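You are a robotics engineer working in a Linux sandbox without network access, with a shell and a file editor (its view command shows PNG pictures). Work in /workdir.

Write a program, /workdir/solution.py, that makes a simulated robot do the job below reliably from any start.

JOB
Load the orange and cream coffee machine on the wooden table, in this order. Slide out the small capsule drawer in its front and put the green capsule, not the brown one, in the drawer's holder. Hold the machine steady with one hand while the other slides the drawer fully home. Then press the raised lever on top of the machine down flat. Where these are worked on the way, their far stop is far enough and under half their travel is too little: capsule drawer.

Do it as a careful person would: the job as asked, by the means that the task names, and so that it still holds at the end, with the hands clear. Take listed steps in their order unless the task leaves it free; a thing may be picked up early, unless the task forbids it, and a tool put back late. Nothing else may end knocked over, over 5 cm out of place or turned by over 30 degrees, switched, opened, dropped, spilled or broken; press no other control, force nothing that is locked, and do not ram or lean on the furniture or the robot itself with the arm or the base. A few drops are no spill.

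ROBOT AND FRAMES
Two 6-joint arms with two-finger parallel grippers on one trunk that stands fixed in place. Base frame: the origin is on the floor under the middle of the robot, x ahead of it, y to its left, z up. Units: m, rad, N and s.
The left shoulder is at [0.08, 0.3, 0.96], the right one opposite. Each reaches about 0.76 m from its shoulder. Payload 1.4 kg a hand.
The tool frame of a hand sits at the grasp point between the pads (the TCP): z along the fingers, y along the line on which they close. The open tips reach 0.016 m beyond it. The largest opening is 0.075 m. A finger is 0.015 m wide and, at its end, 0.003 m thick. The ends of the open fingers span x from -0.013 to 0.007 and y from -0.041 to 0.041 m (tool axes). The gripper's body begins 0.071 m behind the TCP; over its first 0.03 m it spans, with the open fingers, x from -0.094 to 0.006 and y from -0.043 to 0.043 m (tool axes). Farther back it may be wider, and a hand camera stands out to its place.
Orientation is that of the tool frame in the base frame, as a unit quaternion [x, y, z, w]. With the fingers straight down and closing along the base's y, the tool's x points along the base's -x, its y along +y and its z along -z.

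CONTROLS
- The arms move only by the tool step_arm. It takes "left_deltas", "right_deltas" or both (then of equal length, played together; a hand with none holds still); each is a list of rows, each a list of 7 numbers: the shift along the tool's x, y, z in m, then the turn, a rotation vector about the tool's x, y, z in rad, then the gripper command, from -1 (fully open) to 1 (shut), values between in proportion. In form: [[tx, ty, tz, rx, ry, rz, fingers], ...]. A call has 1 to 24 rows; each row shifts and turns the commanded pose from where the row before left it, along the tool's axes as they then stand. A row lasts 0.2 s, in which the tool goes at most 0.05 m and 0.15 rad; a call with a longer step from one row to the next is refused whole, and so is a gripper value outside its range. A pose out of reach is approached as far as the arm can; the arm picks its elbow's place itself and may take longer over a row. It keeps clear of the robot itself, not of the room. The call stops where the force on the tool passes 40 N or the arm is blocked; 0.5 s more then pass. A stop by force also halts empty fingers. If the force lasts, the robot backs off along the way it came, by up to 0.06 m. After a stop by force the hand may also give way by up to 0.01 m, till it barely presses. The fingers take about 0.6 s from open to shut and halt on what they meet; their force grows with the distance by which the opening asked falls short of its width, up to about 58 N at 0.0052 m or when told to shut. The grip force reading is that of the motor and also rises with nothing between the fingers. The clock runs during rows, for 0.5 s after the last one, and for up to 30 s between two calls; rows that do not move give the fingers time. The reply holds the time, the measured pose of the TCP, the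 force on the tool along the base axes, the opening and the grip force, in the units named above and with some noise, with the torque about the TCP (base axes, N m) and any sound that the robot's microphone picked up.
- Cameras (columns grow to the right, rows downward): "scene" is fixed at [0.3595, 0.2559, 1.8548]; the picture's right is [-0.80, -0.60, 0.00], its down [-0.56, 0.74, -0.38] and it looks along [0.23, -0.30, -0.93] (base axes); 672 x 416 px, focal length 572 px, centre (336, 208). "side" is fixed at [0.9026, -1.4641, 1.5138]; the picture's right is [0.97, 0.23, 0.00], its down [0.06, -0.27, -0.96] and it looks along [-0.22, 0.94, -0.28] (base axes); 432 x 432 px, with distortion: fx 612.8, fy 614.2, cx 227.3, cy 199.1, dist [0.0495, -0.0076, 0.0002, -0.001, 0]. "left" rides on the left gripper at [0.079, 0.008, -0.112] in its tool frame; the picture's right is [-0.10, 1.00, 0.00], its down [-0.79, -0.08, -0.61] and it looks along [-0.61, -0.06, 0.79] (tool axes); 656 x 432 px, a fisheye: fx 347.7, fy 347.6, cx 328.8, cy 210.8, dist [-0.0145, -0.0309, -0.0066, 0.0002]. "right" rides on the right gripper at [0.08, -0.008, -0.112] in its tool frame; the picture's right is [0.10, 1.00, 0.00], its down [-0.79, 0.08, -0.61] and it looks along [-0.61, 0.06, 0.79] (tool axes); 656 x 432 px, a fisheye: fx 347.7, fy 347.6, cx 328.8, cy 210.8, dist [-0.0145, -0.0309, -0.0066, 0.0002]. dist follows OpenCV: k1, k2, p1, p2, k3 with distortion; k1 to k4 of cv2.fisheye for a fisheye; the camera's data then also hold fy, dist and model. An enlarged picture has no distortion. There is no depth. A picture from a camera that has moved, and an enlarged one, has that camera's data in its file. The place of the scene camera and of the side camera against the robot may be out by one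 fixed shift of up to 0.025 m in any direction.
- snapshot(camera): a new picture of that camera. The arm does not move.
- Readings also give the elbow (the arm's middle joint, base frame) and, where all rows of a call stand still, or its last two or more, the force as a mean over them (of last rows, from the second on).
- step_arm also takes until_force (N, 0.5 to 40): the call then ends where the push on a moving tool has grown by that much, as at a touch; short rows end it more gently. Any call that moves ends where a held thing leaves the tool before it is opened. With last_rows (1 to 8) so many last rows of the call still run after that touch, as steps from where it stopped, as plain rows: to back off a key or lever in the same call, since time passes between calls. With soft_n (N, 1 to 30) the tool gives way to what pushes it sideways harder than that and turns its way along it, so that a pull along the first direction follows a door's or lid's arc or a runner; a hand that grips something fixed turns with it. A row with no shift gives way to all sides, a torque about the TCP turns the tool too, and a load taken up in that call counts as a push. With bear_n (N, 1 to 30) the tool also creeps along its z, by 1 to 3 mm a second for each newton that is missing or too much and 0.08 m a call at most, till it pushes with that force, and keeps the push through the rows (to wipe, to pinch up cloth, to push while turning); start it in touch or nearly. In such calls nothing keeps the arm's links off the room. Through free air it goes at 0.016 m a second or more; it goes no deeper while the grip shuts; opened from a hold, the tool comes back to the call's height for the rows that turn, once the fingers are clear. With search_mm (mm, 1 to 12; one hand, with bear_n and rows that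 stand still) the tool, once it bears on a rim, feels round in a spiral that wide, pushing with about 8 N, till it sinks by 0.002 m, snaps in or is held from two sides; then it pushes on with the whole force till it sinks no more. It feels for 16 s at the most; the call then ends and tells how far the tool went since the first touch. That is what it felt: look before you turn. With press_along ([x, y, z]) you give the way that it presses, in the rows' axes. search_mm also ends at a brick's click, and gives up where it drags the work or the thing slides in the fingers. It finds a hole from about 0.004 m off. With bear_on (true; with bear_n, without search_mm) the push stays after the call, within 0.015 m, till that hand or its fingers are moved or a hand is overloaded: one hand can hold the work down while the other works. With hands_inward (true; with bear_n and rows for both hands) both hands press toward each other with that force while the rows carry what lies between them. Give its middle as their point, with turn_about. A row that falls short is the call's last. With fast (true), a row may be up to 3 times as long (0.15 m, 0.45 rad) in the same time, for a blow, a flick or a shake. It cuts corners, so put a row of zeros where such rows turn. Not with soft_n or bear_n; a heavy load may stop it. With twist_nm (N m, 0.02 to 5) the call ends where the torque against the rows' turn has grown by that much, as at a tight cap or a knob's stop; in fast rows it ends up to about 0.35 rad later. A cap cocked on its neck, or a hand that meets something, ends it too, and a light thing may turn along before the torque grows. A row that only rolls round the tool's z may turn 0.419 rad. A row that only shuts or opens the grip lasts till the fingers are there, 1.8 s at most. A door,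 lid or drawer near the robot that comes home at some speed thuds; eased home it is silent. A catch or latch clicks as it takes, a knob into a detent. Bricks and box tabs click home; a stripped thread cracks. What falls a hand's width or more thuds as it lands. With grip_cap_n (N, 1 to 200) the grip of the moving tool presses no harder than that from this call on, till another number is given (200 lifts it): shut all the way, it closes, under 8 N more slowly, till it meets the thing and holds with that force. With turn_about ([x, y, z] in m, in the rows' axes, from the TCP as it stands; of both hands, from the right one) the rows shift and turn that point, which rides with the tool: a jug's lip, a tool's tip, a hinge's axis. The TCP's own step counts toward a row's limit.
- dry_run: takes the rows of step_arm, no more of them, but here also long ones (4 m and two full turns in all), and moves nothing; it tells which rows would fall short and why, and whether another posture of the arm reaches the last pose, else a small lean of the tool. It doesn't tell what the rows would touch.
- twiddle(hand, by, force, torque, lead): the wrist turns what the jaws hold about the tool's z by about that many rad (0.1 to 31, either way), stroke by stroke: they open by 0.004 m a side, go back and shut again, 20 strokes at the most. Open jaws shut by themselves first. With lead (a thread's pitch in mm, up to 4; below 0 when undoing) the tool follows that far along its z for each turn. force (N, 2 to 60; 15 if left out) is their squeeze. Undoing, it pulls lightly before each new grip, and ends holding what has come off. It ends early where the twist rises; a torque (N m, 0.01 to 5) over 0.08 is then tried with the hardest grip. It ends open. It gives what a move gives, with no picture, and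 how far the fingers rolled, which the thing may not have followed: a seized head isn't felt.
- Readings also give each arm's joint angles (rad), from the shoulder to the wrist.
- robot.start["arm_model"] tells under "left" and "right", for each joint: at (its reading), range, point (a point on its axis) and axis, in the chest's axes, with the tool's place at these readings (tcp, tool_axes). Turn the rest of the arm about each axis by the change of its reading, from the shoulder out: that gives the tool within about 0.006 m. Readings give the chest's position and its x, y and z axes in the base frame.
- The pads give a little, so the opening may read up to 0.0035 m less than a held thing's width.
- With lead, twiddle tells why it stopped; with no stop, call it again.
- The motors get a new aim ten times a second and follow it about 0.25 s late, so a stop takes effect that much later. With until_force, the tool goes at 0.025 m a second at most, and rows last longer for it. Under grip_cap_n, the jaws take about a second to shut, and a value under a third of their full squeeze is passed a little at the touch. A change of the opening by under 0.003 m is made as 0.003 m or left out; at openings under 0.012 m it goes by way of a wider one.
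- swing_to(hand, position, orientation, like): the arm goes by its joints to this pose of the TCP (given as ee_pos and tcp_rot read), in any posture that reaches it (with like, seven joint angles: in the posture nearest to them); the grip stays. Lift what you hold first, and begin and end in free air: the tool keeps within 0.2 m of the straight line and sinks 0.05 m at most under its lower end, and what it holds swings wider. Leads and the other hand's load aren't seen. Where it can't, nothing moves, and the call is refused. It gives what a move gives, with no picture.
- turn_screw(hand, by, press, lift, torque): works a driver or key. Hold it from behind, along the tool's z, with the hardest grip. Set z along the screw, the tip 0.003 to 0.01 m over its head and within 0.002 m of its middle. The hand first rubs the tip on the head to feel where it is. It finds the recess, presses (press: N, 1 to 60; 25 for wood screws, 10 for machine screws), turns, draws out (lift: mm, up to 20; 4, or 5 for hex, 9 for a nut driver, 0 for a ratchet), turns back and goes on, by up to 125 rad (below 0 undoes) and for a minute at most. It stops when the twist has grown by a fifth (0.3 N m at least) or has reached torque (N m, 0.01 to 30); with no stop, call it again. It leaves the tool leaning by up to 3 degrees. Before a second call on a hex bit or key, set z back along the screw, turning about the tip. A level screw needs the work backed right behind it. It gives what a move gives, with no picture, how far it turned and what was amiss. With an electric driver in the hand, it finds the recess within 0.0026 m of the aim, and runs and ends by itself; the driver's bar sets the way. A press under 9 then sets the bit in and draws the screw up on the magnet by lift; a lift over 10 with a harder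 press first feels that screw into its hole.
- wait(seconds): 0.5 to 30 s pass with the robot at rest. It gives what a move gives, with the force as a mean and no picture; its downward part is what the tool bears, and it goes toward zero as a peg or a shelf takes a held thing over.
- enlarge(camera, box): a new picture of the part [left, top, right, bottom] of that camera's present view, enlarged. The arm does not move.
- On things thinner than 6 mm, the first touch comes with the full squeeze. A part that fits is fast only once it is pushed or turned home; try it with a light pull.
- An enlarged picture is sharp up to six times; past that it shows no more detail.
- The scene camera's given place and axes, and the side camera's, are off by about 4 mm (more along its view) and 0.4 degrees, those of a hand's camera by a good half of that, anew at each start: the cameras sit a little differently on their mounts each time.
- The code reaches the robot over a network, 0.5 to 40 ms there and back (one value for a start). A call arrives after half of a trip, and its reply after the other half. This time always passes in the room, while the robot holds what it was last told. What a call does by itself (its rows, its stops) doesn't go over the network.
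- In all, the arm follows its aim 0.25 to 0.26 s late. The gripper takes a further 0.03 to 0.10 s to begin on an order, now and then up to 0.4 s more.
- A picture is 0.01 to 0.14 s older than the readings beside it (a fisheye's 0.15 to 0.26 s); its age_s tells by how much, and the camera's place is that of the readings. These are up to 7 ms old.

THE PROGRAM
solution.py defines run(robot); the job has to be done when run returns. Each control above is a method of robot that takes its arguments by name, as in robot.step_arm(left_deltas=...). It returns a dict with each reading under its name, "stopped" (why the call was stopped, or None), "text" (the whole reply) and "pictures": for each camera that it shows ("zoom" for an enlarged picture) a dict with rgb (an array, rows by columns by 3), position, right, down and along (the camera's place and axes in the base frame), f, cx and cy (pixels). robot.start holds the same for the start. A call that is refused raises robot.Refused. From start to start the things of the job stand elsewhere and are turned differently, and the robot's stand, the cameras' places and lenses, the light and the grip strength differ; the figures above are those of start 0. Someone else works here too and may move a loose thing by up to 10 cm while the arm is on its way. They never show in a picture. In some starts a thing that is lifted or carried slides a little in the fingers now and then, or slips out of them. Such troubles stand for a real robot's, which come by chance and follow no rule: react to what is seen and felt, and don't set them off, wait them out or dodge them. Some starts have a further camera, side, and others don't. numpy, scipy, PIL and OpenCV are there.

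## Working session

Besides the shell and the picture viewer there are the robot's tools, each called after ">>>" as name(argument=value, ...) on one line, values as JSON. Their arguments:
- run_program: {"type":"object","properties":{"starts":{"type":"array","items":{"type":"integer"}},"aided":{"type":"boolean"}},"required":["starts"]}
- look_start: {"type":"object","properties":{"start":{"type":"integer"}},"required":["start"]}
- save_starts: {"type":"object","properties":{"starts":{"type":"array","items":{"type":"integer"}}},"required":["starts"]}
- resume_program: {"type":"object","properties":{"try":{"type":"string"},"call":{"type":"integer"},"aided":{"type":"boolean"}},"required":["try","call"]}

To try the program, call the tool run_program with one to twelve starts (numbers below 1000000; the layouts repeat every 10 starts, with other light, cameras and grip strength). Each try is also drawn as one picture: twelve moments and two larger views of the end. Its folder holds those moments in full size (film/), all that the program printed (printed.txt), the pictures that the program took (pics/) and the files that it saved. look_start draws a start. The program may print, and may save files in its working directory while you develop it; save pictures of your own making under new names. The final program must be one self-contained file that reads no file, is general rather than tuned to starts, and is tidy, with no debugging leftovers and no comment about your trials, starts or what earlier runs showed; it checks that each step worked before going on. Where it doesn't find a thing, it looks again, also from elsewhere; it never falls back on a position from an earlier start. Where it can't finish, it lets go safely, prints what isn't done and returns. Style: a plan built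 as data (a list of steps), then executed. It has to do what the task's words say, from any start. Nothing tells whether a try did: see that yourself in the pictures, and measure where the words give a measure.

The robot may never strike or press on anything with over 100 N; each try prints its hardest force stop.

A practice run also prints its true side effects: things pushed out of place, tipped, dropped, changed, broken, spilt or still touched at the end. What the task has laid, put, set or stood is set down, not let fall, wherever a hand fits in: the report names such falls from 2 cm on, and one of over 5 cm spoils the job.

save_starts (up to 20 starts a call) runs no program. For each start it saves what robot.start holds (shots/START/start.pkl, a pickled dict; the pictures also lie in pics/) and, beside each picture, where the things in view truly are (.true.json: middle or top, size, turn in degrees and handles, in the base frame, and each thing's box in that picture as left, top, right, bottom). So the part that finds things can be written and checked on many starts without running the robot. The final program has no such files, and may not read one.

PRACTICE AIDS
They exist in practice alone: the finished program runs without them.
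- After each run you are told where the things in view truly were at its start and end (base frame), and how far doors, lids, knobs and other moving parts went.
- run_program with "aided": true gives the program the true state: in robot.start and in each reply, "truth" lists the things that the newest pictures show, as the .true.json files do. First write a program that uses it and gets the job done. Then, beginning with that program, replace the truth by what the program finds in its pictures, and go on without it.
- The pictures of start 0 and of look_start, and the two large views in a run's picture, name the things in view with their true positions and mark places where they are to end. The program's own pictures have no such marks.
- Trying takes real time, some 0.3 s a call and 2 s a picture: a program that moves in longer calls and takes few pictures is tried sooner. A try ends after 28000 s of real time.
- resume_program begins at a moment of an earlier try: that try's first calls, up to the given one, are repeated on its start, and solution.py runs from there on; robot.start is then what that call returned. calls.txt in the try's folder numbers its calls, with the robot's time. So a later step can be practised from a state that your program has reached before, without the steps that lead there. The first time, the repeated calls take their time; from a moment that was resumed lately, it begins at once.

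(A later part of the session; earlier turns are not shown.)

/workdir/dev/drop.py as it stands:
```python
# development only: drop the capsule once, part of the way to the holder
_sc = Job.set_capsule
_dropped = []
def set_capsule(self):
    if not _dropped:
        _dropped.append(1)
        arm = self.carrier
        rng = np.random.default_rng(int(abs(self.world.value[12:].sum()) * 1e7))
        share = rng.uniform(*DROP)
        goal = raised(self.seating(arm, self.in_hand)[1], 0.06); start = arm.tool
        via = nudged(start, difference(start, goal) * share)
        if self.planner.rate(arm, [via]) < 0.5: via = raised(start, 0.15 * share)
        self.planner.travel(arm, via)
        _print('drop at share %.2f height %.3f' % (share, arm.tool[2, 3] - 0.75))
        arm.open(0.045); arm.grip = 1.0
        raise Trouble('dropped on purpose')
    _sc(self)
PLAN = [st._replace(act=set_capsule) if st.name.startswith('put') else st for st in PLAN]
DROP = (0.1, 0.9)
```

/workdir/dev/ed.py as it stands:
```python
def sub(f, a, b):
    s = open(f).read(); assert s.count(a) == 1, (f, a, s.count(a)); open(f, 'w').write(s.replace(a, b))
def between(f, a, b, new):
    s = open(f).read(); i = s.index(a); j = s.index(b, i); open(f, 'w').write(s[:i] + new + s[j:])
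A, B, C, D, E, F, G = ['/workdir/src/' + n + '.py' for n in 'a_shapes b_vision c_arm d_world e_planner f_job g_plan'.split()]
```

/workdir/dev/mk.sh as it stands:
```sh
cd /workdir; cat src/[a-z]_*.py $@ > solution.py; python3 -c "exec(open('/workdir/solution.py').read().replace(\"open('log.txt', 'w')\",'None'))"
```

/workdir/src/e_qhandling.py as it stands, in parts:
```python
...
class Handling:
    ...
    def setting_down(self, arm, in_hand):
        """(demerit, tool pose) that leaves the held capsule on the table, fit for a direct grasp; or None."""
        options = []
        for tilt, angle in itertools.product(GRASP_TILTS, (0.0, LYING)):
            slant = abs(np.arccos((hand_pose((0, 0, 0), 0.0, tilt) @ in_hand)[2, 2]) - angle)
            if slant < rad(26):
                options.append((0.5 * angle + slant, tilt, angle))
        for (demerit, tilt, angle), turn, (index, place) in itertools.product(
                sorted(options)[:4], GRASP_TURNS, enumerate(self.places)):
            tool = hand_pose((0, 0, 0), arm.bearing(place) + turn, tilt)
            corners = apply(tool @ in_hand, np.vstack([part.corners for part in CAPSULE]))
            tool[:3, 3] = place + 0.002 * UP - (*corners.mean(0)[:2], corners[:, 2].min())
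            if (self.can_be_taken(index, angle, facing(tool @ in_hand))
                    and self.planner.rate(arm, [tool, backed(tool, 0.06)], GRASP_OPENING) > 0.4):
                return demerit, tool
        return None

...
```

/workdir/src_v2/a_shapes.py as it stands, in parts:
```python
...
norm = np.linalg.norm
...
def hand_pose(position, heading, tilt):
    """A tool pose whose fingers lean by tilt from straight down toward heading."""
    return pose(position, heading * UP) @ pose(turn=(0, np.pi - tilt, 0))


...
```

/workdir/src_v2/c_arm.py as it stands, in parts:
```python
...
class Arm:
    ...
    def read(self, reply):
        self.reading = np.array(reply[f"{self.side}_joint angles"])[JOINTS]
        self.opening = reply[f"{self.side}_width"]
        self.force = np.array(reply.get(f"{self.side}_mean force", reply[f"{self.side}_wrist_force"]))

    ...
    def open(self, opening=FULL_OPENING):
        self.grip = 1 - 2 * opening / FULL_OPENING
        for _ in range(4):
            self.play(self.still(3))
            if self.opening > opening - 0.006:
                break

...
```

```bash
cd /workdir; cat src/f_job.py
```

```text
# ---------------------------------------------------------------- the steps

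KNOB_GRIP = np.array([0.166, 0.0, 0.003])   # in the lever's frame
TAB_TILT = rad(52)
KNOB_TILTS = rad([50, 90])                  # of the hand on the flat and on the raised lever
CAPSULE_GRIP, HANDLE_GRIP = 12, 35
HOLD_FORCE, MOST_LEVER_FORCE = 8.0, 30.0
OUT = TRAVEL - 0.009                        # from here on the holder is clear of the machine
SLIDES = (SLIDE, np.linspace(0, TRAVEL, 19))
ANGLES = (ANGLE, np.linspace(0, RAISED, 19))
LOW_ANGLES = (ANGLE, rad(np.linspace(0, 33, 23)))
SEARCH_PLACES = [(0.22, 0.0), (0.32, 0.15), (0.32, -0.15), (0.10, 0.17), (0.10, -0.17)]   # in the machine's frame


class Job:
    """The steps and their checks. The worker moves drawer and lever, the helper steadies the machine."""

    def __init__(self, robot):
        self.world = World(robot)
        self.planner = Planner(self.world)
        self.worker = self.helper = self.carrier = self.handling = None
        self.in_hand = self.taken_at = None   # the capsule in the tool's frame, and the tool when it took it
        self.holding = self.loaded = False
        self.tab_grip = 0.0                   # how far the tool is in front of the drawer's origin

    def at(self, group, point, tilt, swing=0.0):
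        """A tool pose at a point of the machine, facing its front but for a swing to the side."""
        return hand_pose(apply(self.world.frame(group), point), self.world.heading + swing, tilt)

    def at_tab(self, out=0.0):
        return self.at(DRAWER, TAB + (out, 0, 0), TAB_TILT)

    def at_knob(self, angle):
        """The tool pose that pinches the ends of the lever's knob when the lever stands at this angle."""
        knob = apply(pose(PIVOT, (0, -angle, 0)), KNOB_GRIP)
        return self.at(BODY, knob, np.interp(angle, (0, RAISED), KNOB_TILTS)) @ pose(-PINCH)

    def survey(self, arm, scan=None):
        """Look at the machine from well in front of it, which also calibrates this arm."""
        views = [backed(self.at(DRAWER, TAB + (0, 0, 0.01), rad(50), swing), 0.11)
                 for swing in -arm.outward * rad([0, 15, 30, 45, 60])]
        self.planner.travel(arm, max(views, key=lambda view: self.planner.rate(arm, [view])))
        self.world.look_at_machine(arm.side, scan)

    def overview(self, scan):
        """Look at the machine from above with the hands out of the way, or else from the front."""
        self.clear_hands()
        try:
            self.world.look_at_machine("scene", scan)
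        except Trouble:
            self.survey(self.worker, scan)

    # The machine

    def find_machine(self):
        world = self.world
        found = world.find_machine("scene")
        for arm in world.arms.values():
            if not found:
                arm.move(arm.lookout)
                found = world.find_machine(arm.side)
                arm.move(arm.home)
        require(found, "the coffee machine is not to be seen")
        poses = [self.at_tab(), self.at_tab(TRAVEL), self.at_knob(RAISED), self.at_knob(0)]
        reach = {arm: self.planner.reach(arm, poses) for arm in self.world.arms.values()}
        self.helper, self.worker = sorted(reach, key=reach.get)
        self.overview(SLIDES)

    def check_reach(self):
        require(self.planner.reach(self.worker, [self.at_tab()]) > 0, "the drawer is out of reach")

    def hold_machine(self):
        """Press the helper's shut fingertips on the machine's top, between the lever and the side."""
        arm, world = self.helper, self.world
        parts = [part for part in MACHINE if part.group != BODY or part.high[2] > TOP]

        def spot(x, tilt, swing):
            return backed(self.at(BODY, (x, -0.038 * arm.outward, TOP + 0.004), tilt, swing), 0.016)

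        def merit(choice):
            poses = [spot(*choice), raised(spot(*choice), 0.03)]
            return self.planner.rate(arm, poses, 0.0, parts, 2 * ROOM) - 0.1 * choice[1]

        self.planner.go_home(self.worker)
        self.survey(arm)
        arm.shut(HANDLE_GRIP)
        choices = itertools.product((0.02, 0.04), rad([45, 55, 65]), -arm.outward * rad([40, 55, 70, 85]))
        choice = max(choices, key=merit)
        for distance in (0.07, 0.01):
            self.planner.travel(arm, backed(raised(spot(*choice), 0.025), distance))
            world.look_at_machine(arm.side)
        arm.settle(raised(spot(*choice), 0.008), tolerance=0.003)
        self.holding = True
        arm.move(raised(spot(*choice), -0.005), shift=0.006, touching=True)
        arm.press(spot(*choice), -HOLD_FORCE * UP, HOLD_FORCE, shift=0.012)

    def check_held(self):
        """The fingertips have to be on the top, which stops them well short of their command."""
        arm = self.helper
        x, y, z = apply(inv(self.world.frame()) @ arm.tool, (0, 0, 0.016))
        require(abs(x - 0.03) < 0.04 and abs(y) < 0.06 and abs(z - TOP) < 0.02
                and difference(arm.aim, arm.tool_at(arm.reading))[2] > 0.02, "the hand does not bear on the machine")

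    def release_machine(self):
        if self.holding:
            self.holding = False
            self.helper.relax()
            self.helper.move(backed(raised(self.helper.tool, 0.025), 0.04))
            self.planner.go_home(self.helper)
            self.helper.open()

    # The drawer

    def held_slide(self):
        return apply(inv(self.world.frame()), self.worker.tool[:3, 3])[0] - self.tab_grip

    def grip_tab(self):
        arm = self.worker
        self.survey(arm)
        self.planner.travel(arm, backed(self.at_tab(), 0.045))
        self.world.look_at_machine(arm.side)
        arm.settle(self.at_tab())
        arm.shut(HANDLE_GRIP)
        require(0.038 < arm.opening < 0.05, f"the fingers have not got the drawer's tab ({arm.opening:.3f} m open)")
        self.tab_grip += self.held_slide() - self.world.value[SLIDE]

    def slide(self, to, done):
        """Move the gripped drawer to stand out by this much, pushing harder until done() says so."""
        arm, world = self.worker, self.world
        start, way = arm.tool, to - self.held_slide()
        for lead in np.arange(0, 0.045, 0.004):
            arm.move(pose((way + np.sign(way) * lead) * world.frame()[:3, 0]) @ start, shift=0.006, touching=True)
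            if done():
                break
        arm.relax()
        world.value[SLIDE] = np.clip(self.held_slide(), 0, TRAVEL)

    def leave_tab(self):
        self.worker.open()
        self.worker.move(backed(self.worker.tool, 0.05))

    def drawer_is_out(self):
        return self.world.value[SLIDE] > OUT

    def open_drawer(self):
        """Pull the drawer out of its catch, see that the machine has stayed behind, and pull on."""
        world = self.world
        self.grip_tab()
        for to in (0.018, TRAVEL - 0.001, TRAVEL - 0.001):
            if self.held_slide() < to - 0.004:
                self.slide(to, lambda: self.held_slide() > to - 0.002)
                world.look_at_machine(self.worker.side)
                world.value[SLIDE] = np.clip(self.held_slide(), 0, TRAVEL)
                require(world.value[SLIDE] > 0.006, "the drawer sticks in its catch")
        self.leave_tab()

    def check_drawer_pulled(self):
        require(self.drawer_is_out(), f"the drawer is out by only {self.world.value[SLIDE]:.3f} m")

    def check_drawer_out(self):
        self.overview(SLIDES)
        self.check_drawer_pulled()

    def shut_drawer(self):
        world = self.world
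        self.grip_tab()
        clicks = world.clicks
        if self.held_slide() > 0.02:
            self.slide(0.012, lambda: self.held_slide() < 0.016)
        self.check_held()
        self.slide(-0.005, lambda: world.clicks > clicks or self.held_slide() < -0.010)
        self.leave_tab()

    def check_drawer_in(self):
        require(self.world.value[SLIDE] < 0.003, "the drawer does not go home")

    def check_drawer_home(self):
        self.overview(SLIDES)
        require(self.world.value[SLIDE] < 0.002, f"the drawer stands out by {self.world.value[SLIDE]:.3f} m")

    # The capsule

    def sightings(self, things):
        """Look for the capsule: from above at the small things and round the machine, then with the hands."""
        world = self.world
        points = [apply(world.frame(), (*place, HALF_HEIGHT)) for place in SEARCH_PLACES]
        for point in [*(things[:4] - HALF_HEIGHT * UP), self.handling.seat()[:3, 3]]:
            yield world.look_for_capsule("scene", point, 0.05)
        for point in points:
            yield world.look_for_capsule("scene", point, 0.12)
        for point in points:
            views = [(arm, hand_pose(point, arm.bearing(point) + turn, rad(50)) @ pose((0, 0, -0.22), (0, rad(38), 0)))
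                     for turn in GRASP_TURNS[:9] for arm in world.arms.values()]
            arm, view = max(views, key=lambda entry: self.planner.rate(entry[0], entry[1:]))
            self.planner.travel(arm, view)
            found = world.look_for_capsule(arm.side, point, 0.16)
            self.planner.go_home(arm)
            yield found

    def find_capsule(self):
        world, tried = self.world, self.handling.tried if self.handling else []
        self.clear_hands()
        things, free_places = world.scan_table()
        self.handling = Handling(world, self.planner, [self.worker, self.helper], free_places)
        self.handling.tried = tried
        world.capsule = next((found for found in self.sightings(things) if found is not None), None)
        require(world.capsule is not None, "the green capsule is not to be seen")
        world.clutter = [place for place in things if norm((place - world.capsule[:3, 3])[:2]) > 0.03]

    def check_found(self):
        """A capsule that has fallen into the holder and stands well there may stay."""
        self.loaded = self.handling.in_drawer(self.world.capsule) and self.stands_in_holder()

    def capsule_is_in(self):
        return self.loaded

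    def approach(self, grasp):
        """Close in on the capsule, looking as the hand goes; tells whether it lay as expected."""
        world, arm = self.world, grasp.arm
        for distance in (0.08, 0.05, 0.03):
            expected = world.capsule
            self.planner.travel(arm, backed(self.handling.pinch(expected, grasp), distance))
            if self.handling.in_drawer(expected):
                world.look_at_machine(arm.side)
                continue
            world.capsule = world.look_for_capsule(arm.side, expected[:3, 3], distance + 0.02)
            require(world.capsule is not None, "the capsule is not seen where it was")
            change = world.capsule - expected
            if norm(change[:3, 3]) > 0.3 * distance or norm(change[:3, 2]) > 0.4:
                return False
        return True

    def lift_capsule(self):
        world, arm = self.world, None
        for _ in range(5):
            grasp = self.handling.choose(world.capsule)
            if grasp.arm is not arm:
                arm = grasp.arm
                self.planner.go_home(arm.other)
                self.survey(arm)
                arm.open(GRASP_OPENING)
            if self.approach(grasp):
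                arm.settle(self.handling.pinch(world.capsule, grasp), shift=0.01)
                arm.shut(CAPSULE_GRIP)
                self.check_opening(arm)
                self.handling.tried.clear()
                self.carrier, self.in_hand, self.taken_at = arm, self.handling.held(world.capsule, grasp), arm.tool
                arm.move(raised(arm.tool, 0.015), backed(raised(arm.tool, 0.015), 0.05), shift=0.012)
                return self.check_in_hand()
        raise Trouble("the capsule does not stay in its place")

    def set_down(self):
        """Set the held capsule on the table where it is easy to take, or else back where it was."""
        arm = self.carrier
        setting = self.handling.setting_down(arm, self.in_hand)
        tool = setting[1] if setting else raised(self.taken_at, 0.002)
        self.planner.travel(arm, backed(raised(tool, 0.015), 0.03))
        arm.move(raised(tool, 0.012), tool, shift=0.006)
        arm.open(GRASP_OPENING)
        self.carrier = None
        arm.move(backed(arm.tool, 0.08), shift=0.015)
        arm.open()

    def take_capsule(self):
        """Pick the capsule up, after righting it or moving it on the table where that is needed."""
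        for _ in range(5):
            self.lift_capsule()
            if self.handling.seating(self.carrier, self.in_hand)[0] > 0.2:
                return
            self.set_down()
            self.find_capsule()
        raise Trouble("the capsule can't be taken in a way that suits the holder")

    def check_opening(self, arm):
        require(0.024 < arm.opening < 0.043, f"the capsule is not in the fingers ({arm.opening:.3f} m open)")

    def check_in_hand(self):
        """Make sure that the capsule is in the fingers, and see how it sits there now."""
        arm, world = self.carrier, self.world
        self.check_opening(arm)
        view = world.view(arm.side, apply(arm.tool, self.in_hand[:3, 3]), 0.045, fingers=False)
        guesses = [arm.tool @ pose(PINCH, (0, turn, 0)) @ pose(-PINCH) @ self.in_hand for turn in (0, -0.4, 0.4)]
        fits = [world.fit_capsule(view, guess, [0.005] * 3 + [0.15] * 3) for guess in guesses]
        found, overlap = max(fits, key=lambda result: result[1])
        require(overlap > 0.45, "the capsule is not seen in the fingers")
        self.in_hand = inv(arm.tool) @ found

    def seating_pose(self):
        rating, tool = self.handling.seating(self.carrier, self.in_hand)
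        require(rating > 0, "the capsule has slid too far in the fingers")
        return tool

    def set_capsule(self):
        arm = self.carrier
        self.planner.travel(arm, raised(self.seating_pose(), 0.06))
        for height in (0.024, 0.019):
            self.check_in_hand()
            self.world.look_at_machine(arm.side)
            tool = self.seating_pose()
            arm.settle(raised(tool, height), shift=0.008)
        arm.move(raised(tool, 0.009), shift=0.005)
        arm.move(raised(tool, 0.003), shift=0.005)
        arm.open(GRASP_OPENING)
        self.carrier = None
        arm.move(raised(arm.tool, 0.04), shift=0.012)
        arm.open()

    def stands_in_holder(self):
        self.planner.go_home(self.helper)
        self.survey(self.worker)
        seat = self.handling.seat()
        view = self.world.view(self.worker.side, seat[:3, 3], 0.05)
        found, overlap = self.world.fit_capsule(view, seat, (0.003, 0.003, 0.006, 0.2, 0.2, 0.001))
        return overlap > 0.45 and abs(found[2, 3] - seat[2, 3]) < 0.005 and found[2, 2] > np.cos(rad(15))

    def check_seated(self):
        require(self.stands_in_holder(), "the capsule does not stand in the holder")

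    # The lever

    def held_angle(self):
        x, _, z = apply(inv(self.world.frame()) @ self.worker.tool, PINCH) - PIVOT
        return np.arctan2(z, x) - np.arctan2(KNOB_GRIP[2], KNOB_GRIP[0])

    def look_at_lever(self):
        """A steep lever shows its angle from above, a low one from the front."""
        self.overview(ANGLES)
        self.survey(self.worker, LOW_ANGLES if self.world.value[ANGLE] < rad(28) else None)

    def grip_knob(self):
        world, arm = self.world, self.worker
        self.look_at_lever()
        for distance in (0.07, 0.035):
            self.planner.travel(arm, backed(self.at_knob(world.value[ANGLE]), distance))
            world.look_at_knob(arm.side)
        arm.settle(self.at_knob(world.value[ANGLE]))
        arm.shut(HANDLE_GRIP)
        require(0.038 < arm.opening < 0.05, f"the fingers have not got the lever's knob (opening {arm.opening:.3f} m)")

    def press_lever(self):
        """Work the pinched knob down in short strokes, each just hard enough to gain a few degrees.

        Under one long push the soft arm would slam the lever down as soon as it gives.
        """
        world, arm = self.world, self.worker
        self.grip_knob()
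        force, angle, clicks, stalls = 4.0, self.held_angle(), world.clicks, 0
        while force < MOST_LEVER_FORCE and arm.opening > 0.035 and stalls < (1 if world.clicks > clicks else 6):
            forward = min(force * np.sin(angle), 2 + 0.25 * force)   # more would tip the machine
            push = world.frame()[:3, :3] @ (forward, 0, -np.sqrt(force ** 2 - forward ** 2))
            arm.press(self.at_knob(angle), push, lasting=4.0, shift=0.04)
            gain, angle = np.degrees(angle - self.held_angle()), self.held_angle()
            force = max(2.0, force + np.clip(0.6 * (2.2 - gain), -5, 1.3))
            stalls += angle < rad(6) and gain < 1
        world.value[ANGLE] = max(angle, 0.0)
        arm.relax()
        arm.open()
        arm.move(backed(arm.tool, 0.05))

    def check_lever_flat(self):
        self.look_at_lever()
        angle = np.degrees(self.world.value[ANGLE])
        require(angle < 3, f"the lever stands at {angle:.0f} degrees")

    # Letting go

    def clear_hands(self):
        for arm in self.world.arms.values():
            self.planner.go_home(arm)

    def check_clear(self):
        for arm in self.world.arms.values():
            require(self.planner.clearance(arm, arm.joints, arm.opening) > ROOM, f"the {arm.side} hand is not clear")

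    def free_hand(self, arm):
        """Take the pressure off a hand, open it and draw it back."""
        arm.relax()
        if arm is self.helper and self.holding:
            self.release_machine()
        elif arm.grip > -1:
            arm.open()
            arm.move(backed(arm.tool, 0.04))

    def put_back(self):
        """Set the capsule down if it is still between the fingers."""
        self.carrier.shut(CAPSULE_GRIP)
        if self.carrier.opening > 0.024:
            self.set_down()

    def let_go(self):
        """Set down what is held and draw both hands back, as far as each of these moves succeeds."""
        moves = [self.put_back] if self.carrier else []
        if self.worker:
            moves += [lambda: self.free_hand(self.worker), lambda: self.free_hand(self.helper), self.clear_hands]
        for move in moves:
            try:
                move()
            except Trouble as trouble:
                print(f"While letting go: {trouble}.")
        self.carrier = None
```

```bash
cd /workdir; python3 - <<'E'
exec(open('dev/ed.py').read())
Q='/workdir/src/e_qhandling.py'
sub(Q,"slant = abs(np.arccos((hand_pose((0, 0, 0), 0.0, tilt) @ in_hand)[2, 2]) - angle)","axis = (hand_pose((0, 0, 0), 0.0, tilt) @ in_hand)[:3, 2]\n            slant = abs(np.arctan2(norm(axis[:2]), axis[2]) - angle)")
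E
sh dev/mk.sh dev/dbg.py; cat dev/sum.py
```

```text
import sys, re, glob
for d in sorted(sum([glob.glob('/workdir/runs/' + a + '_start*') for a in sys.argv[1:]], [])):
    L = open(d + '/log.txt').read().splitlines()
    sh, cor, se, s, cur = [], [], [], 0, ''
    for i, l in enumerate(L):
        m = re.search(r' s=([\d.-]+)', l)
        if m: s = float(m[1])
        m = re.search(r'fit n (\d+) share ([\d.]+) s ([\d.-]+) lev ([\d.-]+) corr \[(.*)\]', l)
        if m and not (i + 1 < len(L) and 'fit n' in L[i + 1]):
            sh.append(float(m[2])); cor.append(round(sum(float(x) ** 2 for x in m[5].split()) ** .5)); se.append(round(1e3 * (float(m[3]) - s))); lev = m[4]
    print(d[-14:], 'minshare', sorted(sh)[:3], 'refits', sum('REfit' in l for l in L), 'corr', cor[1:], 'slide err', [x for x in se if abs(x) > 1], 'lev', lev, 'clicks', sum('click' in l for l in L), 'stops', sum('stopped' in l for l in L), L[-1][-7:])
```

>>> run_program(starts=[0,3,165,176,187,198], aided=true)

```text
start 0: the program ran to its end; ended at 227 s after 156 calls; force stops 0; side effects: none; picture: runs/021_start0/film.png
truly, at the start (base frame, m): capsule drawer middle [0.576, 0.042, 0.924], slid to 0.0 (shut 0.0, open 0.072); coffee capsule middle [0.506, -0.181, 0.764], turned -28.0 degrees; capsule holder top [0.599, 0.037, 0.924], turned -103.0 degrees; capsule coffee machine middle [0.687, 0.017, 0.871], turned -103.0 degrees; piercing lever middle [0.66, 0.023, 1.079], turned to 54.3 degrees (shut 0.0, open 55.0); crumb of crust middle [0.428, 0.244, 0.753], turned -46.0 degrees; crumb of crust middle [0.405, 0.228, 0.751], turned 22.0 degrees; crumb of crust middle [0.45, 0.224, 0.752], turned -113.0 degrees; crumb of crust middle [0.475, 0.24, 0.752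], turned 180.0 degrees; coffee capsule middle [0.5, -0.24, 0.764], turned -180.0 degrees; napkin middle [0.477, 0.387, 0.751], its own corners [[0.62, 0.525, 0.751], [0.36, 0.532, 0.753], [0.345, 0.266, 0.751], [0.605, 0.259, 0.752]], 100% lying open; short coffee button middle [0.606, 0.075, 0.995], slid to -0.0 (shut 0.0, open 0.002); mandarin middle [0.708, 0.27, 0.779], turned 180.0 degrees; fruit bowl middle [0.75, 0.27, 0.779], turned -180.0 degrees; long coffee button middle [0.588, -0.001, 0.995], slid to -0.0 (shut 0.0, open 0.002); mandarin middle [0.763, 0.242, 0.778], turned 180.0 degrees
truly, at the end (base frame, m): capsule drawer middle [0.576, 0.043, 0.924], slid to 0.0 (shut 0.0, open 0.072); coffee capsule middle [0.599, 0.038, 0.939], turned 26.0 degrees; capsule holder top [0.599, 0.037, 0.924], turned -103.0 degrees; capsule coffee machine middle [0.687, 0.017, 0.871], turned -103.0 degrees; piercing lever middle [0.621, 0.032, 1.003], turned to 0.7 degrees (shut 0.0, open 55.0); crumb of crust middle [0.428, 0.244, 0.753], turned -46.0 degrees; crumb of crust middle [0.405, 0.228, 0.751], turned 22.0 degrees; crumb of crust middle [0.45, 0.224, 0.752], turned -113.0 degrees; crumb of crust middle [0.475, 0.24, 0.752], turned 180.0 degrees; napkin middle [0.477, 0.387, 0.751], its own corners [[0.62, 0.525, 0.751], [0.36, 0.532, 0.753], [0.345, 0.266, 0.751], [0.605, 0.259, 0.752]], 100% lying open; coffee capsule middle [0.5, -0.24, 0.764], turned -180.0 degrees; short coffee button middle [0.606, 0.076, 0.995], slid to -0.0 (shut 0.0, open 0.002); long coffee button middle [0.588, 0.0, 0.995], slid to -0.0 (shut 0.0, open 0.002); mandarin middle [0.708, 0.27, 0.779], turned 180.0 degrees; fruit bowl middle [0.75, 0.27, 0.779], turned -180.0 degrees
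truly, parts that move: capsule drawer slides from 0 (shut) to 72 (open) mm: 0 at the start, 0 to 69.7 on the way, 0 at the end; piercing lever turns from 0 (shut) to 55 (open) degrees: 54.3 at the start, 0.7 to 54.4 on the way, 0.7 at the end; short coffee button slides from 0 (shut) to 2 (open) mm: -0 at the start, -0 to -0 on the way, -0 at the end; long coffee button slides from 0 (shut) to 2 (open) mm: -0 at the start, -0 to -0 on the way, -0 at the end
#156 Done: the capsule is in, the drawer is home and the lever is flat.

start 3: the program ran to its end; ended at 233 s after 158 calls; force stops 0; side effects: none; picture: runs/021_start3/film.png
truly, at the start (base frame, m): capsule drawer middle [0.59, -0.011, 0.924], slid to 0.0001 (shut 0.0, open 0.072); coffee capsule middle [0.447, 0.048, 0.764], turned -90.0 degrees; capsule holder top [0.613, -0.013, 0.924], turned -95.0 degrees; capsule coffee machine middle [0.704, -0.021, 0.871], turned -95.0 degrees; piercing lever middle [0.676, -0.019, 1.079], turned to 54.3 degrees (shut 0.0, open 55.0); coffee capsule middle [0.396, -0.028, 0.764], turned 135.0 degrees; long coffee button middle [0.608, -0.052, 0.995], slid to -0.0 (shut 0.0, open 0.002); tea towel middle [0.572, -0.573, 1.037], its own corners [[0.661, -0.478, 0.911], [0.473, -0.657, 0.913], [0.491, -0.667, 0.918], [0.67, -0.483, 0.921]], 6% lying open; short coffee button middle [0.615, 0.026, 0.995], slid to -0.0 (shut 0.0, open 0.002); capsule coffee machine plug middle [0.807, -0.31, 0.771], turned 134.0 degrees
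truly, at the end (base frame, m): capsule drawer middle [0.59, -0.011, 0.924], slid to 0.0 (shut 0.0, open 0.072); coffee capsule middle [0.611, -0.014, 0.939], turned -63.0 degrees; capsule holder top [0.613, -0.013, 0.924], turned -95.0 degrees; capsule coffee machine middle [0.703, -0.022, 0.871], turned -95.0 degrees; piercing lever middle [0.636, -0.015, 1.003], turned to 0.6 degrees (shut 0.0, open 55.0); tea towel middle [0.572, -0.573, 1.037], its own corners [[0.661, -0.478, 0.911], [0.473, -0.657, 0.913], [0.491, -0.667, 0.918], [0.67, -0.483, 0.921]], 6% lying open; long coffee button middle [0.608, -0.052, 0.995], slid to -0.0 (shut 0.0, open 0.002); coffee capsule middle [0.396, -0.028, 0.764], turned 135.0 degrees; short coffee button middle [0.615, 0.026, 0.995], slid to -0.0 (shut 0.0, open 0.002)
truly, parts that move: capsule drawer slides from 0 (shut) to 72 (open) mm: 0.1 at the start, 0 to 71.1 on the way, 0 at the end; piercing lever turns from 0 (shut) to 55 (open) degrees: 54.3 at the start, 0.6 to 54.4 on the way, 0.6 at the end; long coffee button slides from 0 (shut) to 2 (open) mm: -0 at the start, -0 to -0 on the way, -0 at the end; short coffee button slides from 0 (shut) to 2 (open) mm: -0 at the start, -0 to -0 on the way, -0 at the end; radio tuning knob turns from 0 (shut) to 270 (open) degrees: 0 at the start, 0 to 0 on the way, 0 at the end
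#158 Done: the capsule is in, the drawer is home and the lever is flat.

start 165: the program ran to its end; ended at 220 s after 155 calls; force stops 0; side effects: none; picture: runs/021_start165/film.png
truly, at the start (base frame, m): capsule drawer middle [0.537, 0.102, 0.924], slid to 0.0001 (shut 0.0, open 0.072); coffee capsule middle [0.385, -0.022, 0.764], turned -61.0 degrees; capsule holder top [0.56, 0.105, 0.924], turned -83.0 degrees; capsule coffee machine middle [0.65, 0.116, 0.871], turned -83.0 degrees; piercing lever middle [0.623, 0.113, 1.079], turned to 54.4 degrees (shut 0.0, open 55.0); crumb of crust middle [0.375, 0.34, 0.752], turned 180.0 degrees; crumb of crust middle [0.35, 0.324, 0.752], turned -113.0 degrees; crumb of crust middle [0.328, 0.344, 0.753], turned -46.0 degrees; crumb of crust middle [0.305, 0.328, 0.751], turned 22.0 degrees; coffee capsule middle [0.4, -0.14, 0.764], turned -180.0 degrees; napkin middle [0.377, 0.487, 0.751], its own corners [[0.52, 0.625, 0.751], [0.26, 0.632, 0.753], [0.245, 0.366, 0.751], [0.505, 0.359, 0.752]], 100% lying open; short coffee button middle [0.553, 0.143, 0.995], slid to -0.0 (shut 0.0, open 0.002); mandarin middle [0.608, 0.37, 0.779], turned 180.0 degrees; fruit bowl middle [0.65, 0.37, 0.779], turned -180.0 degrees; mandarin middle [0.663, 0.342, 0.778], turned 180.0 degrees; long coffee button middle [0.563, 0.066, 0.995], slid to -0.0 (shut 0.0, open 0.002)
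truly, at the end (base frame, m): capsule drawer middle [0.537, 0.102, 0.924], slid to 0.0 (shut 0.0, open 0.072); coffee capsule middle [0.557, 0.109, 0.939], turned -9.0 degrees; capsule holder top [0.56, 0.105, 0.924], turned -83.0 degrees; capsule coffee machine middle [0.65, 0.117, 0.871], turned -83.0 degrees; piercing lever middle [0.583, 0.108, 1.002], turned to 0.0 degrees (shut 0.0, open 55.0); crumb of crust middle [0.35, 0.324, 0.752], turned -113.0 degrees; crumb of crust middle [0.328, 0.344, 0.753], turned -46.0 degrees; crumb of crust middle [0.375, 0.34, 0.752], turned 180.0 degrees; crumb of crust middle [0.305, 0.328, 0.751], turned 22.0 degrees; short coffee button middle [0.553, 0.144, 0.995], slid to -0.0 (shut 0.0, open 0.002); coffee capsule middle [0.4, -0.14, 0.764], turned -180.0 degrees; napkin middle [0.377, 0.487, 0.751], its own corners [[0.52, 0.625, 0.751], [0.26, 0.632, 0.753], [0.245, 0.366, 0.751], [0.505, 0.359, 0.752]], 100% lying open; long coffee button middle [0.563, 0.066, 0.995], slid to -0.0 (shut 0.0, open 0.002); mandarin middle [0.608, 0.37, 0.779], turned 180.0 degrees; fruit bowl middle [0.65, 0.37, 0.779], turned -180.0 degrees; mandarin middle [0.663, 0.342, 0.778], turned 180.0 degrees
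truly, parts that move: capsule drawer slides from 0 (shut) to 72 (open) mm: 0.1 at the start, 0 to 69.6 on the way, 0 at the end; piercing lever turns from 0 (shut) to 55 (open) degrees: 54.4 at the start, 0 to 54.4 on the way, 0 at the end; short coffee button slides from 0 (shut) to 2 (open) mm: -0 at the start, -0 to -0 on the way, -0 at the end; long coffee button slides from 0 (shut) to 2 (open) mm: -0 at the start, -0 to -0 on the way, -0 at the end
#155 Done: the capsule is in, the drawer is home and the lever is flat.

start 176: the program ran to its end; ended at 223 s after 152 calls; force stops 0; side effects: none; picture: runs/021_start176/film.png
truly, at the start (base frame, m): capsule drawer middle [0.528, -0.011, 0.924], slid to 0.0001 (shut 0.0, open 0.072); coffee capsule middle [0.459, -0.163, 0.764], turned -139.0 degrees; capsule holder top [0.551, -0.003, 0.924], turned -72.0 degrees; capsule coffee machine middle [0.637, 0.025, 0.871], turned -72.0 degrees; piercing lever middle [0.611, 0.016, 1.079], turned to 54.3 degrees (shut 0.0, open 55.0); coffee capsule middle [0.45, -0.24, 0.764], turned -180.0 degrees; crumb of crust middle [0.378, 0.244, 0.753], turned -46.0 degrees; crumb of crust middle [0.425, 0.24, 0.752], turned 180.0 degrees; crumb of crust middle [0.4, 0.224, 0.752], turned -113.0 degrees; crumb of crust middle [0.355, 0.228, 0.751], turned 22.0 degrees; napkin middle [0.427, 0.387, 0.751], its own corners [[0.57, 0.525, 0.751], [0.31, 0.532, 0.753], [0.295, 0.266, 0.751], [0.555, 0.259, 0.752]], 100% lying open; mandarin middle [0.658, 0.27, 0.779], turned 180.0 degrees; short coffee button middle [0.537, 0.033, 0.995], slid to -0.0 (shut 0.0, open 0.002); fruit bowl middle [0.7, 0.27, 0.779], turned -180.0 degrees; long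 coffee button middle [0.561, -0.041, 0.995], slid to -0.0 (shut 0.0, open 0.002); mandarin middle [0.713, 0.242, 0.778], turned 180.0 degrees
truly, at the end (base frame, m): capsule drawer middle [0.528, -0.011, 0.924], slid to 0.0 (shut 0.0, open 0.072); coffee capsule middle [0.547, -0.006, 0.939], turned -111.0 degrees; capsule holder top [0.551, -0.004, 0.924], turned -72.0 degrees; capsule coffee machine middle [0.637, 0.024, 0.871], turned -72.0 degrees; piercing lever middle [0.573, 0.004, 1.003], turned to 0.3 degrees (shut 0.0, open 55.0); coffee capsule middle [0.45, -0.24, 0.764], turned -180.0 degrees; crumb of crust middle [0.378, 0.244, 0.753], turned -46.0 degrees; crumb of crust middle [0.355, 0.228, 0.751], turned 22.0 degrees; crumb of crust middle [0.4, 0.224, 0.752], turned -113.0 degrees; crumb of crust middle [0.425, 0.24, 0.752], turned 180.0 degrees; napkin middle [0.427, 0.387, 0.751], its own corners [[0.57, 0.525, 0.751], [0.31, 0.532, 0.753], [0.295, 0.266, 0.751], [0.555, 0.259, 0.752]], 100% lying open; long coffee button middle [0.561, -0.041, 0.995], slid to -0.0 (shut 0.0, open 0.002); short coffee button middle [0.537, 0.033, 0.995], slid to -0.0 (shut 0.0, open 0.002); mandarin middle [0.658, 0.27, 0.779], turned 180.0 degrees; fruit bowl middle [0.7, 0.27, 0.779], turned -180.0 degrees; mandarin middle [0.713, 0.242, 0.778], turned 180.0 degrees
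truly, parts that move: capsule drawer slides from 0 (shut) to 72 (open) mm: 0.1 at the start, 0 to 69.3 on the way, 0 at the end; piercing lever turns from 0 (shut) to 55 (open) degrees: 54.3 at the start, 0.3 to 54.4 on the way, 0.3 at the end; short coffee button slides from 0 (shut) to 2 (open) mm: -0 at the start, -0 to -0 on the way, -0 at the end; long coffee button slides from 0 (shut) to 2 (open) mm: -0 at the start, -0 to -0 on the way, -0 at the end
#152 Done: the capsule is in, the drawer is home and the lever is flat.

start 187: the program ran to its end; ended at 214 s after 157 calls; force stops 0; side effects: none; picture: runs/021_start187/film.png
truly, at the start (base frame, m): capsule drawer middle [0.506, 0.04, 0.924], slid to 0.0 (shut 0.0, open 0.072); coffee capsule middle [0.381, -0.09, 0.764], turned -112.0 degrees; capsule holder top [0.528, 0.032, 0.924], turned -109.0 degrees; capsule coffee machine middle [0.614, 0.003, 0.871], turned -109.0 degrees; piercing lever middle [0.588, 0.012, 1.079], turned to 54.3 degrees (shut 0.0, open 55.0); coffee capsule middle [0.4, -0.24, 0.764], turned -180.0 degrees; crumb of crust middle [0.375, 0.24, 0.752], turned 180.0 degrees; crumb of crust middle [0.328, 0.244, 0.753], turned -46.0 degrees; crumb of crust middle [0.35, 0.224, 0.752], turned -113.0 degrees; napkin middle [0.377, 0.387, 0.751], its own corners [[0.52, 0.525, 0.751], [0.26, 0.532, 0.753], [0.245, 0.266, 0.751], [0.505, 0.259, 0.752]], 100% lying open; crumb of crust middle [0.305, 0.228, 0.751], turned 22.0 degrees; mandarin middle [0.608, 0.27, 0.779], turned 180.0 degrees; fruit bowl middle [0.65, 0.27, 0.779], turned -180.0 degrees; short coffee button middle [0.539, 0.07, 0.995], slid to -0.0 (shut 0.0, open 0.002); mandarin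 middle [0.663, 0.242, 0.778], turned 180.0 degrees; mandarin middle [0.672, 0.299, 0.779], turned -179.0 degrees
truly, at the end (base frame, m): capsule drawer middle [0.506, 0.041, 0.924], slid to 0.0 (shut 0.0, open 0.072); coffee capsule middle [0.525, 0.036, 0.939], turned -80.0 degrees; capsule holder top [0.528, 0.033, 0.924], turned -109.0 degrees; capsule coffee machine middle [0.614, 0.004, 0.871], turned -109.0 degrees; piercing lever middle [0.55, 0.025, 1.003], turned to 0.7 degrees (shut 0.0, open 55.0); coffee capsule middle [0.4, -0.24, 0.764], turned -180.0 degrees; crumb of crust middle [0.328, 0.244, 0.753], turned -46.0 degrees; crumb of crust middle [0.375, 0.24, 0.752], turned 180.0 degrees; crumb of crust middle [0.35, 0.224, 0.752], turned -113.0 degrees; napkin middle [0.377, 0.387, 0.751], its own corners [[0.52, 0.525, 0.751], [0.26, 0.532, 0.753], [0.245, 0.266, 0.751], [0.505, 0.259, 0.752]], 100% lying open; crumb of crust middle [0.305, 0.228, 0.751], turned 22.0 degrees; short coffee button middle [0.539, 0.07, 0.995], slid to -0.0 (shut 0.0, open 0.002); long coffee button middle [0.514, -0.003, 0.995], slid to -0.0 (shut 0.0, open 0.002); mandarin middle [0.608, 0.27, 0.779], turned 180.0 degrees; fruit bowl middle [0.65, 0.27, 0.779], turned -180.0 degrees; mandarin middle [0.663, 0.242, 0.778], turned 180.0 degrees
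truly, parts that move: capsule drawer slides from 0 (shut) to 72 (open) mm: 0 at the start, 0 to 71.7 on the way, 0 at the end; piercing lever turns from 0 (shut) to 55 (open) degrees: 54.3 at the start, 0.7 to 54.4 on the way, 0.7 at the end; short coffee button slides from 0 (shut) to 2 (open) mm: -0 at the start, -0 to -0 on the way, -0 at the end; long coffee button slides from 0 (shut) to 2 (open) mm: -0 at the start, -0 to -0 on the way, -0 at the end
#157 Done: the capsule is in, the drawer is home and the lever is flat.

start 198: the program ran to its end; ended at 219 s after 152 calls; force stops 0; side effects: none; picture: runs/021_start198/film.png
truly, at the start (base frame, m): capsule drawer middle [0.552, -0.026, 0.924], slid to 0.0001 (shut 0.0, open 0.072); coffee capsule middle [0.404, -0.208, 0.764], turned 95.0 degrees; capsule holder top [0.572, -0.039, 0.924], turned -124.0 degrees; capsule coffee machine middle [0.647, -0.09, 0.871], turned -124.0 degrees; piercing lever middle [0.624, -0.075, 1.079], turned to 54.3 degrees (shut 0.0, open 55.0); coffee capsule middle [0.4, -0.29, 0.764], turned -180.0 degrees; napkin middle [0.377, 0.337, 0.751], its own corners [[0.52, 0.475, 0.751], [0.26, 0.482, 0.753], [0.245, 0.216, 0.751], [0.505, 0.209, 0.752]], 100% lying open; crumb of crust middle [0.375, 0.19, 0.752], turned 180.0 degrees; crumb of crust middle [0.328, 0.194, 0.753], turned -46.0 degrees; crumb of crust middle [0.35, 0.174, 0.752], turned -113.0 degrees; crumb of crust middle [0.305, 0.178, 0.751], turned 22.0 degrees; mandarin middle [0.608, 0.22, 0.779], turned 180.0 degrees; fruit bowl middle [0.65, 0.22, 0.779], turned -180.0 degrees; mandarin middle [0.672, 0.249, 0.779], turned -179.0 degrees; long coffee button middle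 [0.548, -0.07, 0.995], slid to -0.0 (shut 0.0, open 0.002); baguette middle [0.65, 0.43, 0.776], turned 180.0 degrees
truly, at the end (base frame, m): capsule drawer middle [0.552, -0.026, 0.924], slid to 0.0 (shut 0.0, open 0.072); coffee capsule middle [0.571, -0.035, 0.939], turned 121.0 degrees; capsule holder top [0.572, -0.04, 0.924], turned -124.0 degrees; capsule coffee machine middle [0.646, -0.091, 0.871], turned -124.0 degrees; piercing lever middle [0.591, -0.053, 1.003], turned to 0.3 degrees (shut 0.0, open 55.0); coffee capsule middle [0.4, -0.29, 0.764], turned -180.0 degrees; napkin middle [0.377, 0.337, 0.751], its own corners [[0.52, 0.475, 0.751], [0.26, 0.482, 0.753], [0.245, 0.216, 0.751], [0.505, 0.209, 0.752]], 100% lying open; crumb of crust middle [0.328, 0.194, 0.753], turned -46.0 degrees; crumb of crust middle [0.375, 0.19, 0.752], turned 180.0 degrees; crumb of crust middle [0.35, 0.174, 0.752], turned -113.0 degrees; crumb of crust middle [0.305, 0.178, 0.751], turned 22.0 degrees; long coffee button middle [0.548, -0.071, 0.995], slid to -0.0 (shut 0.0, open 0.002); mandarin middle [0.608, 0.22, 0.779], turned 180.0 degrees; fruit bowl middle [0.65, 0.22, 0.779], turned -180.0 degrees; short coffee button middle [0.592, -0.006, 0.995], slid to -0.0 (shut 0.0, open 0.002); mandarin middle [0.672, 0.249, 0.779], turned -179.0 degrees
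truly, parts that move: capsule drawer slides from 0 (shut) to 72 (open) mm: 0.1 at the start, 0 to 71.3 on the way, 0 at the end; piercing lever turns from 0 (shut) to 55 (open) degrees: 54.3 at the start, 0.3 to 54.4 on the way, 0.3 at the end; long coffee button slides from 0 (shut) to 2 (open) mm: -0 at the start, -0 to -0 on the way, -0 at the end; short coffee button slides from 0 (shut) to 2 (open) mm: -0 at the start, -0 to -0 on the way, -0 at the end
#152 Done: the capsule is in, the drawer is home and the lever is flat.
```

```bash
cd /workdir; python3 dev/sum.py 021; rm -rf src_v3; cp -r src src_v3; sh dev/mk.sh dev/dbg.py dev/drop.py
```

```text
uns/021_start0 minshare [0.62, 0.66, 0.66] refits 0 corr [0, 19, 6, 3, 22, 4, 2, 3, 2, 3, 9, 1, 6, 10, 8, 2, 2, 3, 0, 0, 1, 6, 5, 1, 8] slide err [-2] lev 0.4 clicks 2 stops 0  cpu 15
s/021_start165 minshare [0.61, 0.63, 0.63] refits 0 corr [0, 18, 3, 2, 12, 3, 1, 1, 1, 1, 2, 1, 3, 5, 4, 2, 1, 2, 1, 0, 3, 3, 2, 0, 2] slide err [] lev -0.2 clicks 2 stops 0  cpu 16
s/021_start176 minshare [0.56, 0.56, 0.6] refits 3 corr [1, 14, 11, 1, 33, 2, 1, 2, 2, 3, 6, 2, 3, 2, 6, 4, 2, 3, 1, 0, 2, 6, 3, 1, 8] slide err [-2] lev 0.0 clicks 2 stops 0  cpu 18
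s/021_start187 minshare [0.57, 0.63, 0.64] refits 2 corr [1, 17, 13, 6, 22, 2, 1, 1, 2, 4, 5, 1, 2, 9, 5, 5, 2, 2, 2, 0, 1, 5, 1, 0, 8] slide err [-2] lev 0.8 clicks 2 stops 0  cpu 17
s/021_start198 minshare [0.51, 0.58, 0.58] refits 5 corr [1, 17, 3, 3, 34, 3, 1, 1, 2, 4, 5, 2, 2, 5, 6, 1, 4, 0, 2, 0, 1, 6, 3, 1, 8] slide err [-2, 2, 2] lev -0.0 clicks 2 stops 0  cpu 19
uns/021_start3 minshare [0.57, 0.6, 0.6] refits 3 corr [0, 6, 2, 3, 13, 2, 3, 1, 3, 3, 2, 1, 2, 2, 2, 2, 1, 1, 1, 0, 2, 5, 3, 0, 2] slide err [2] lev 0.5 clicks 2 stops 0  cpu 16
```

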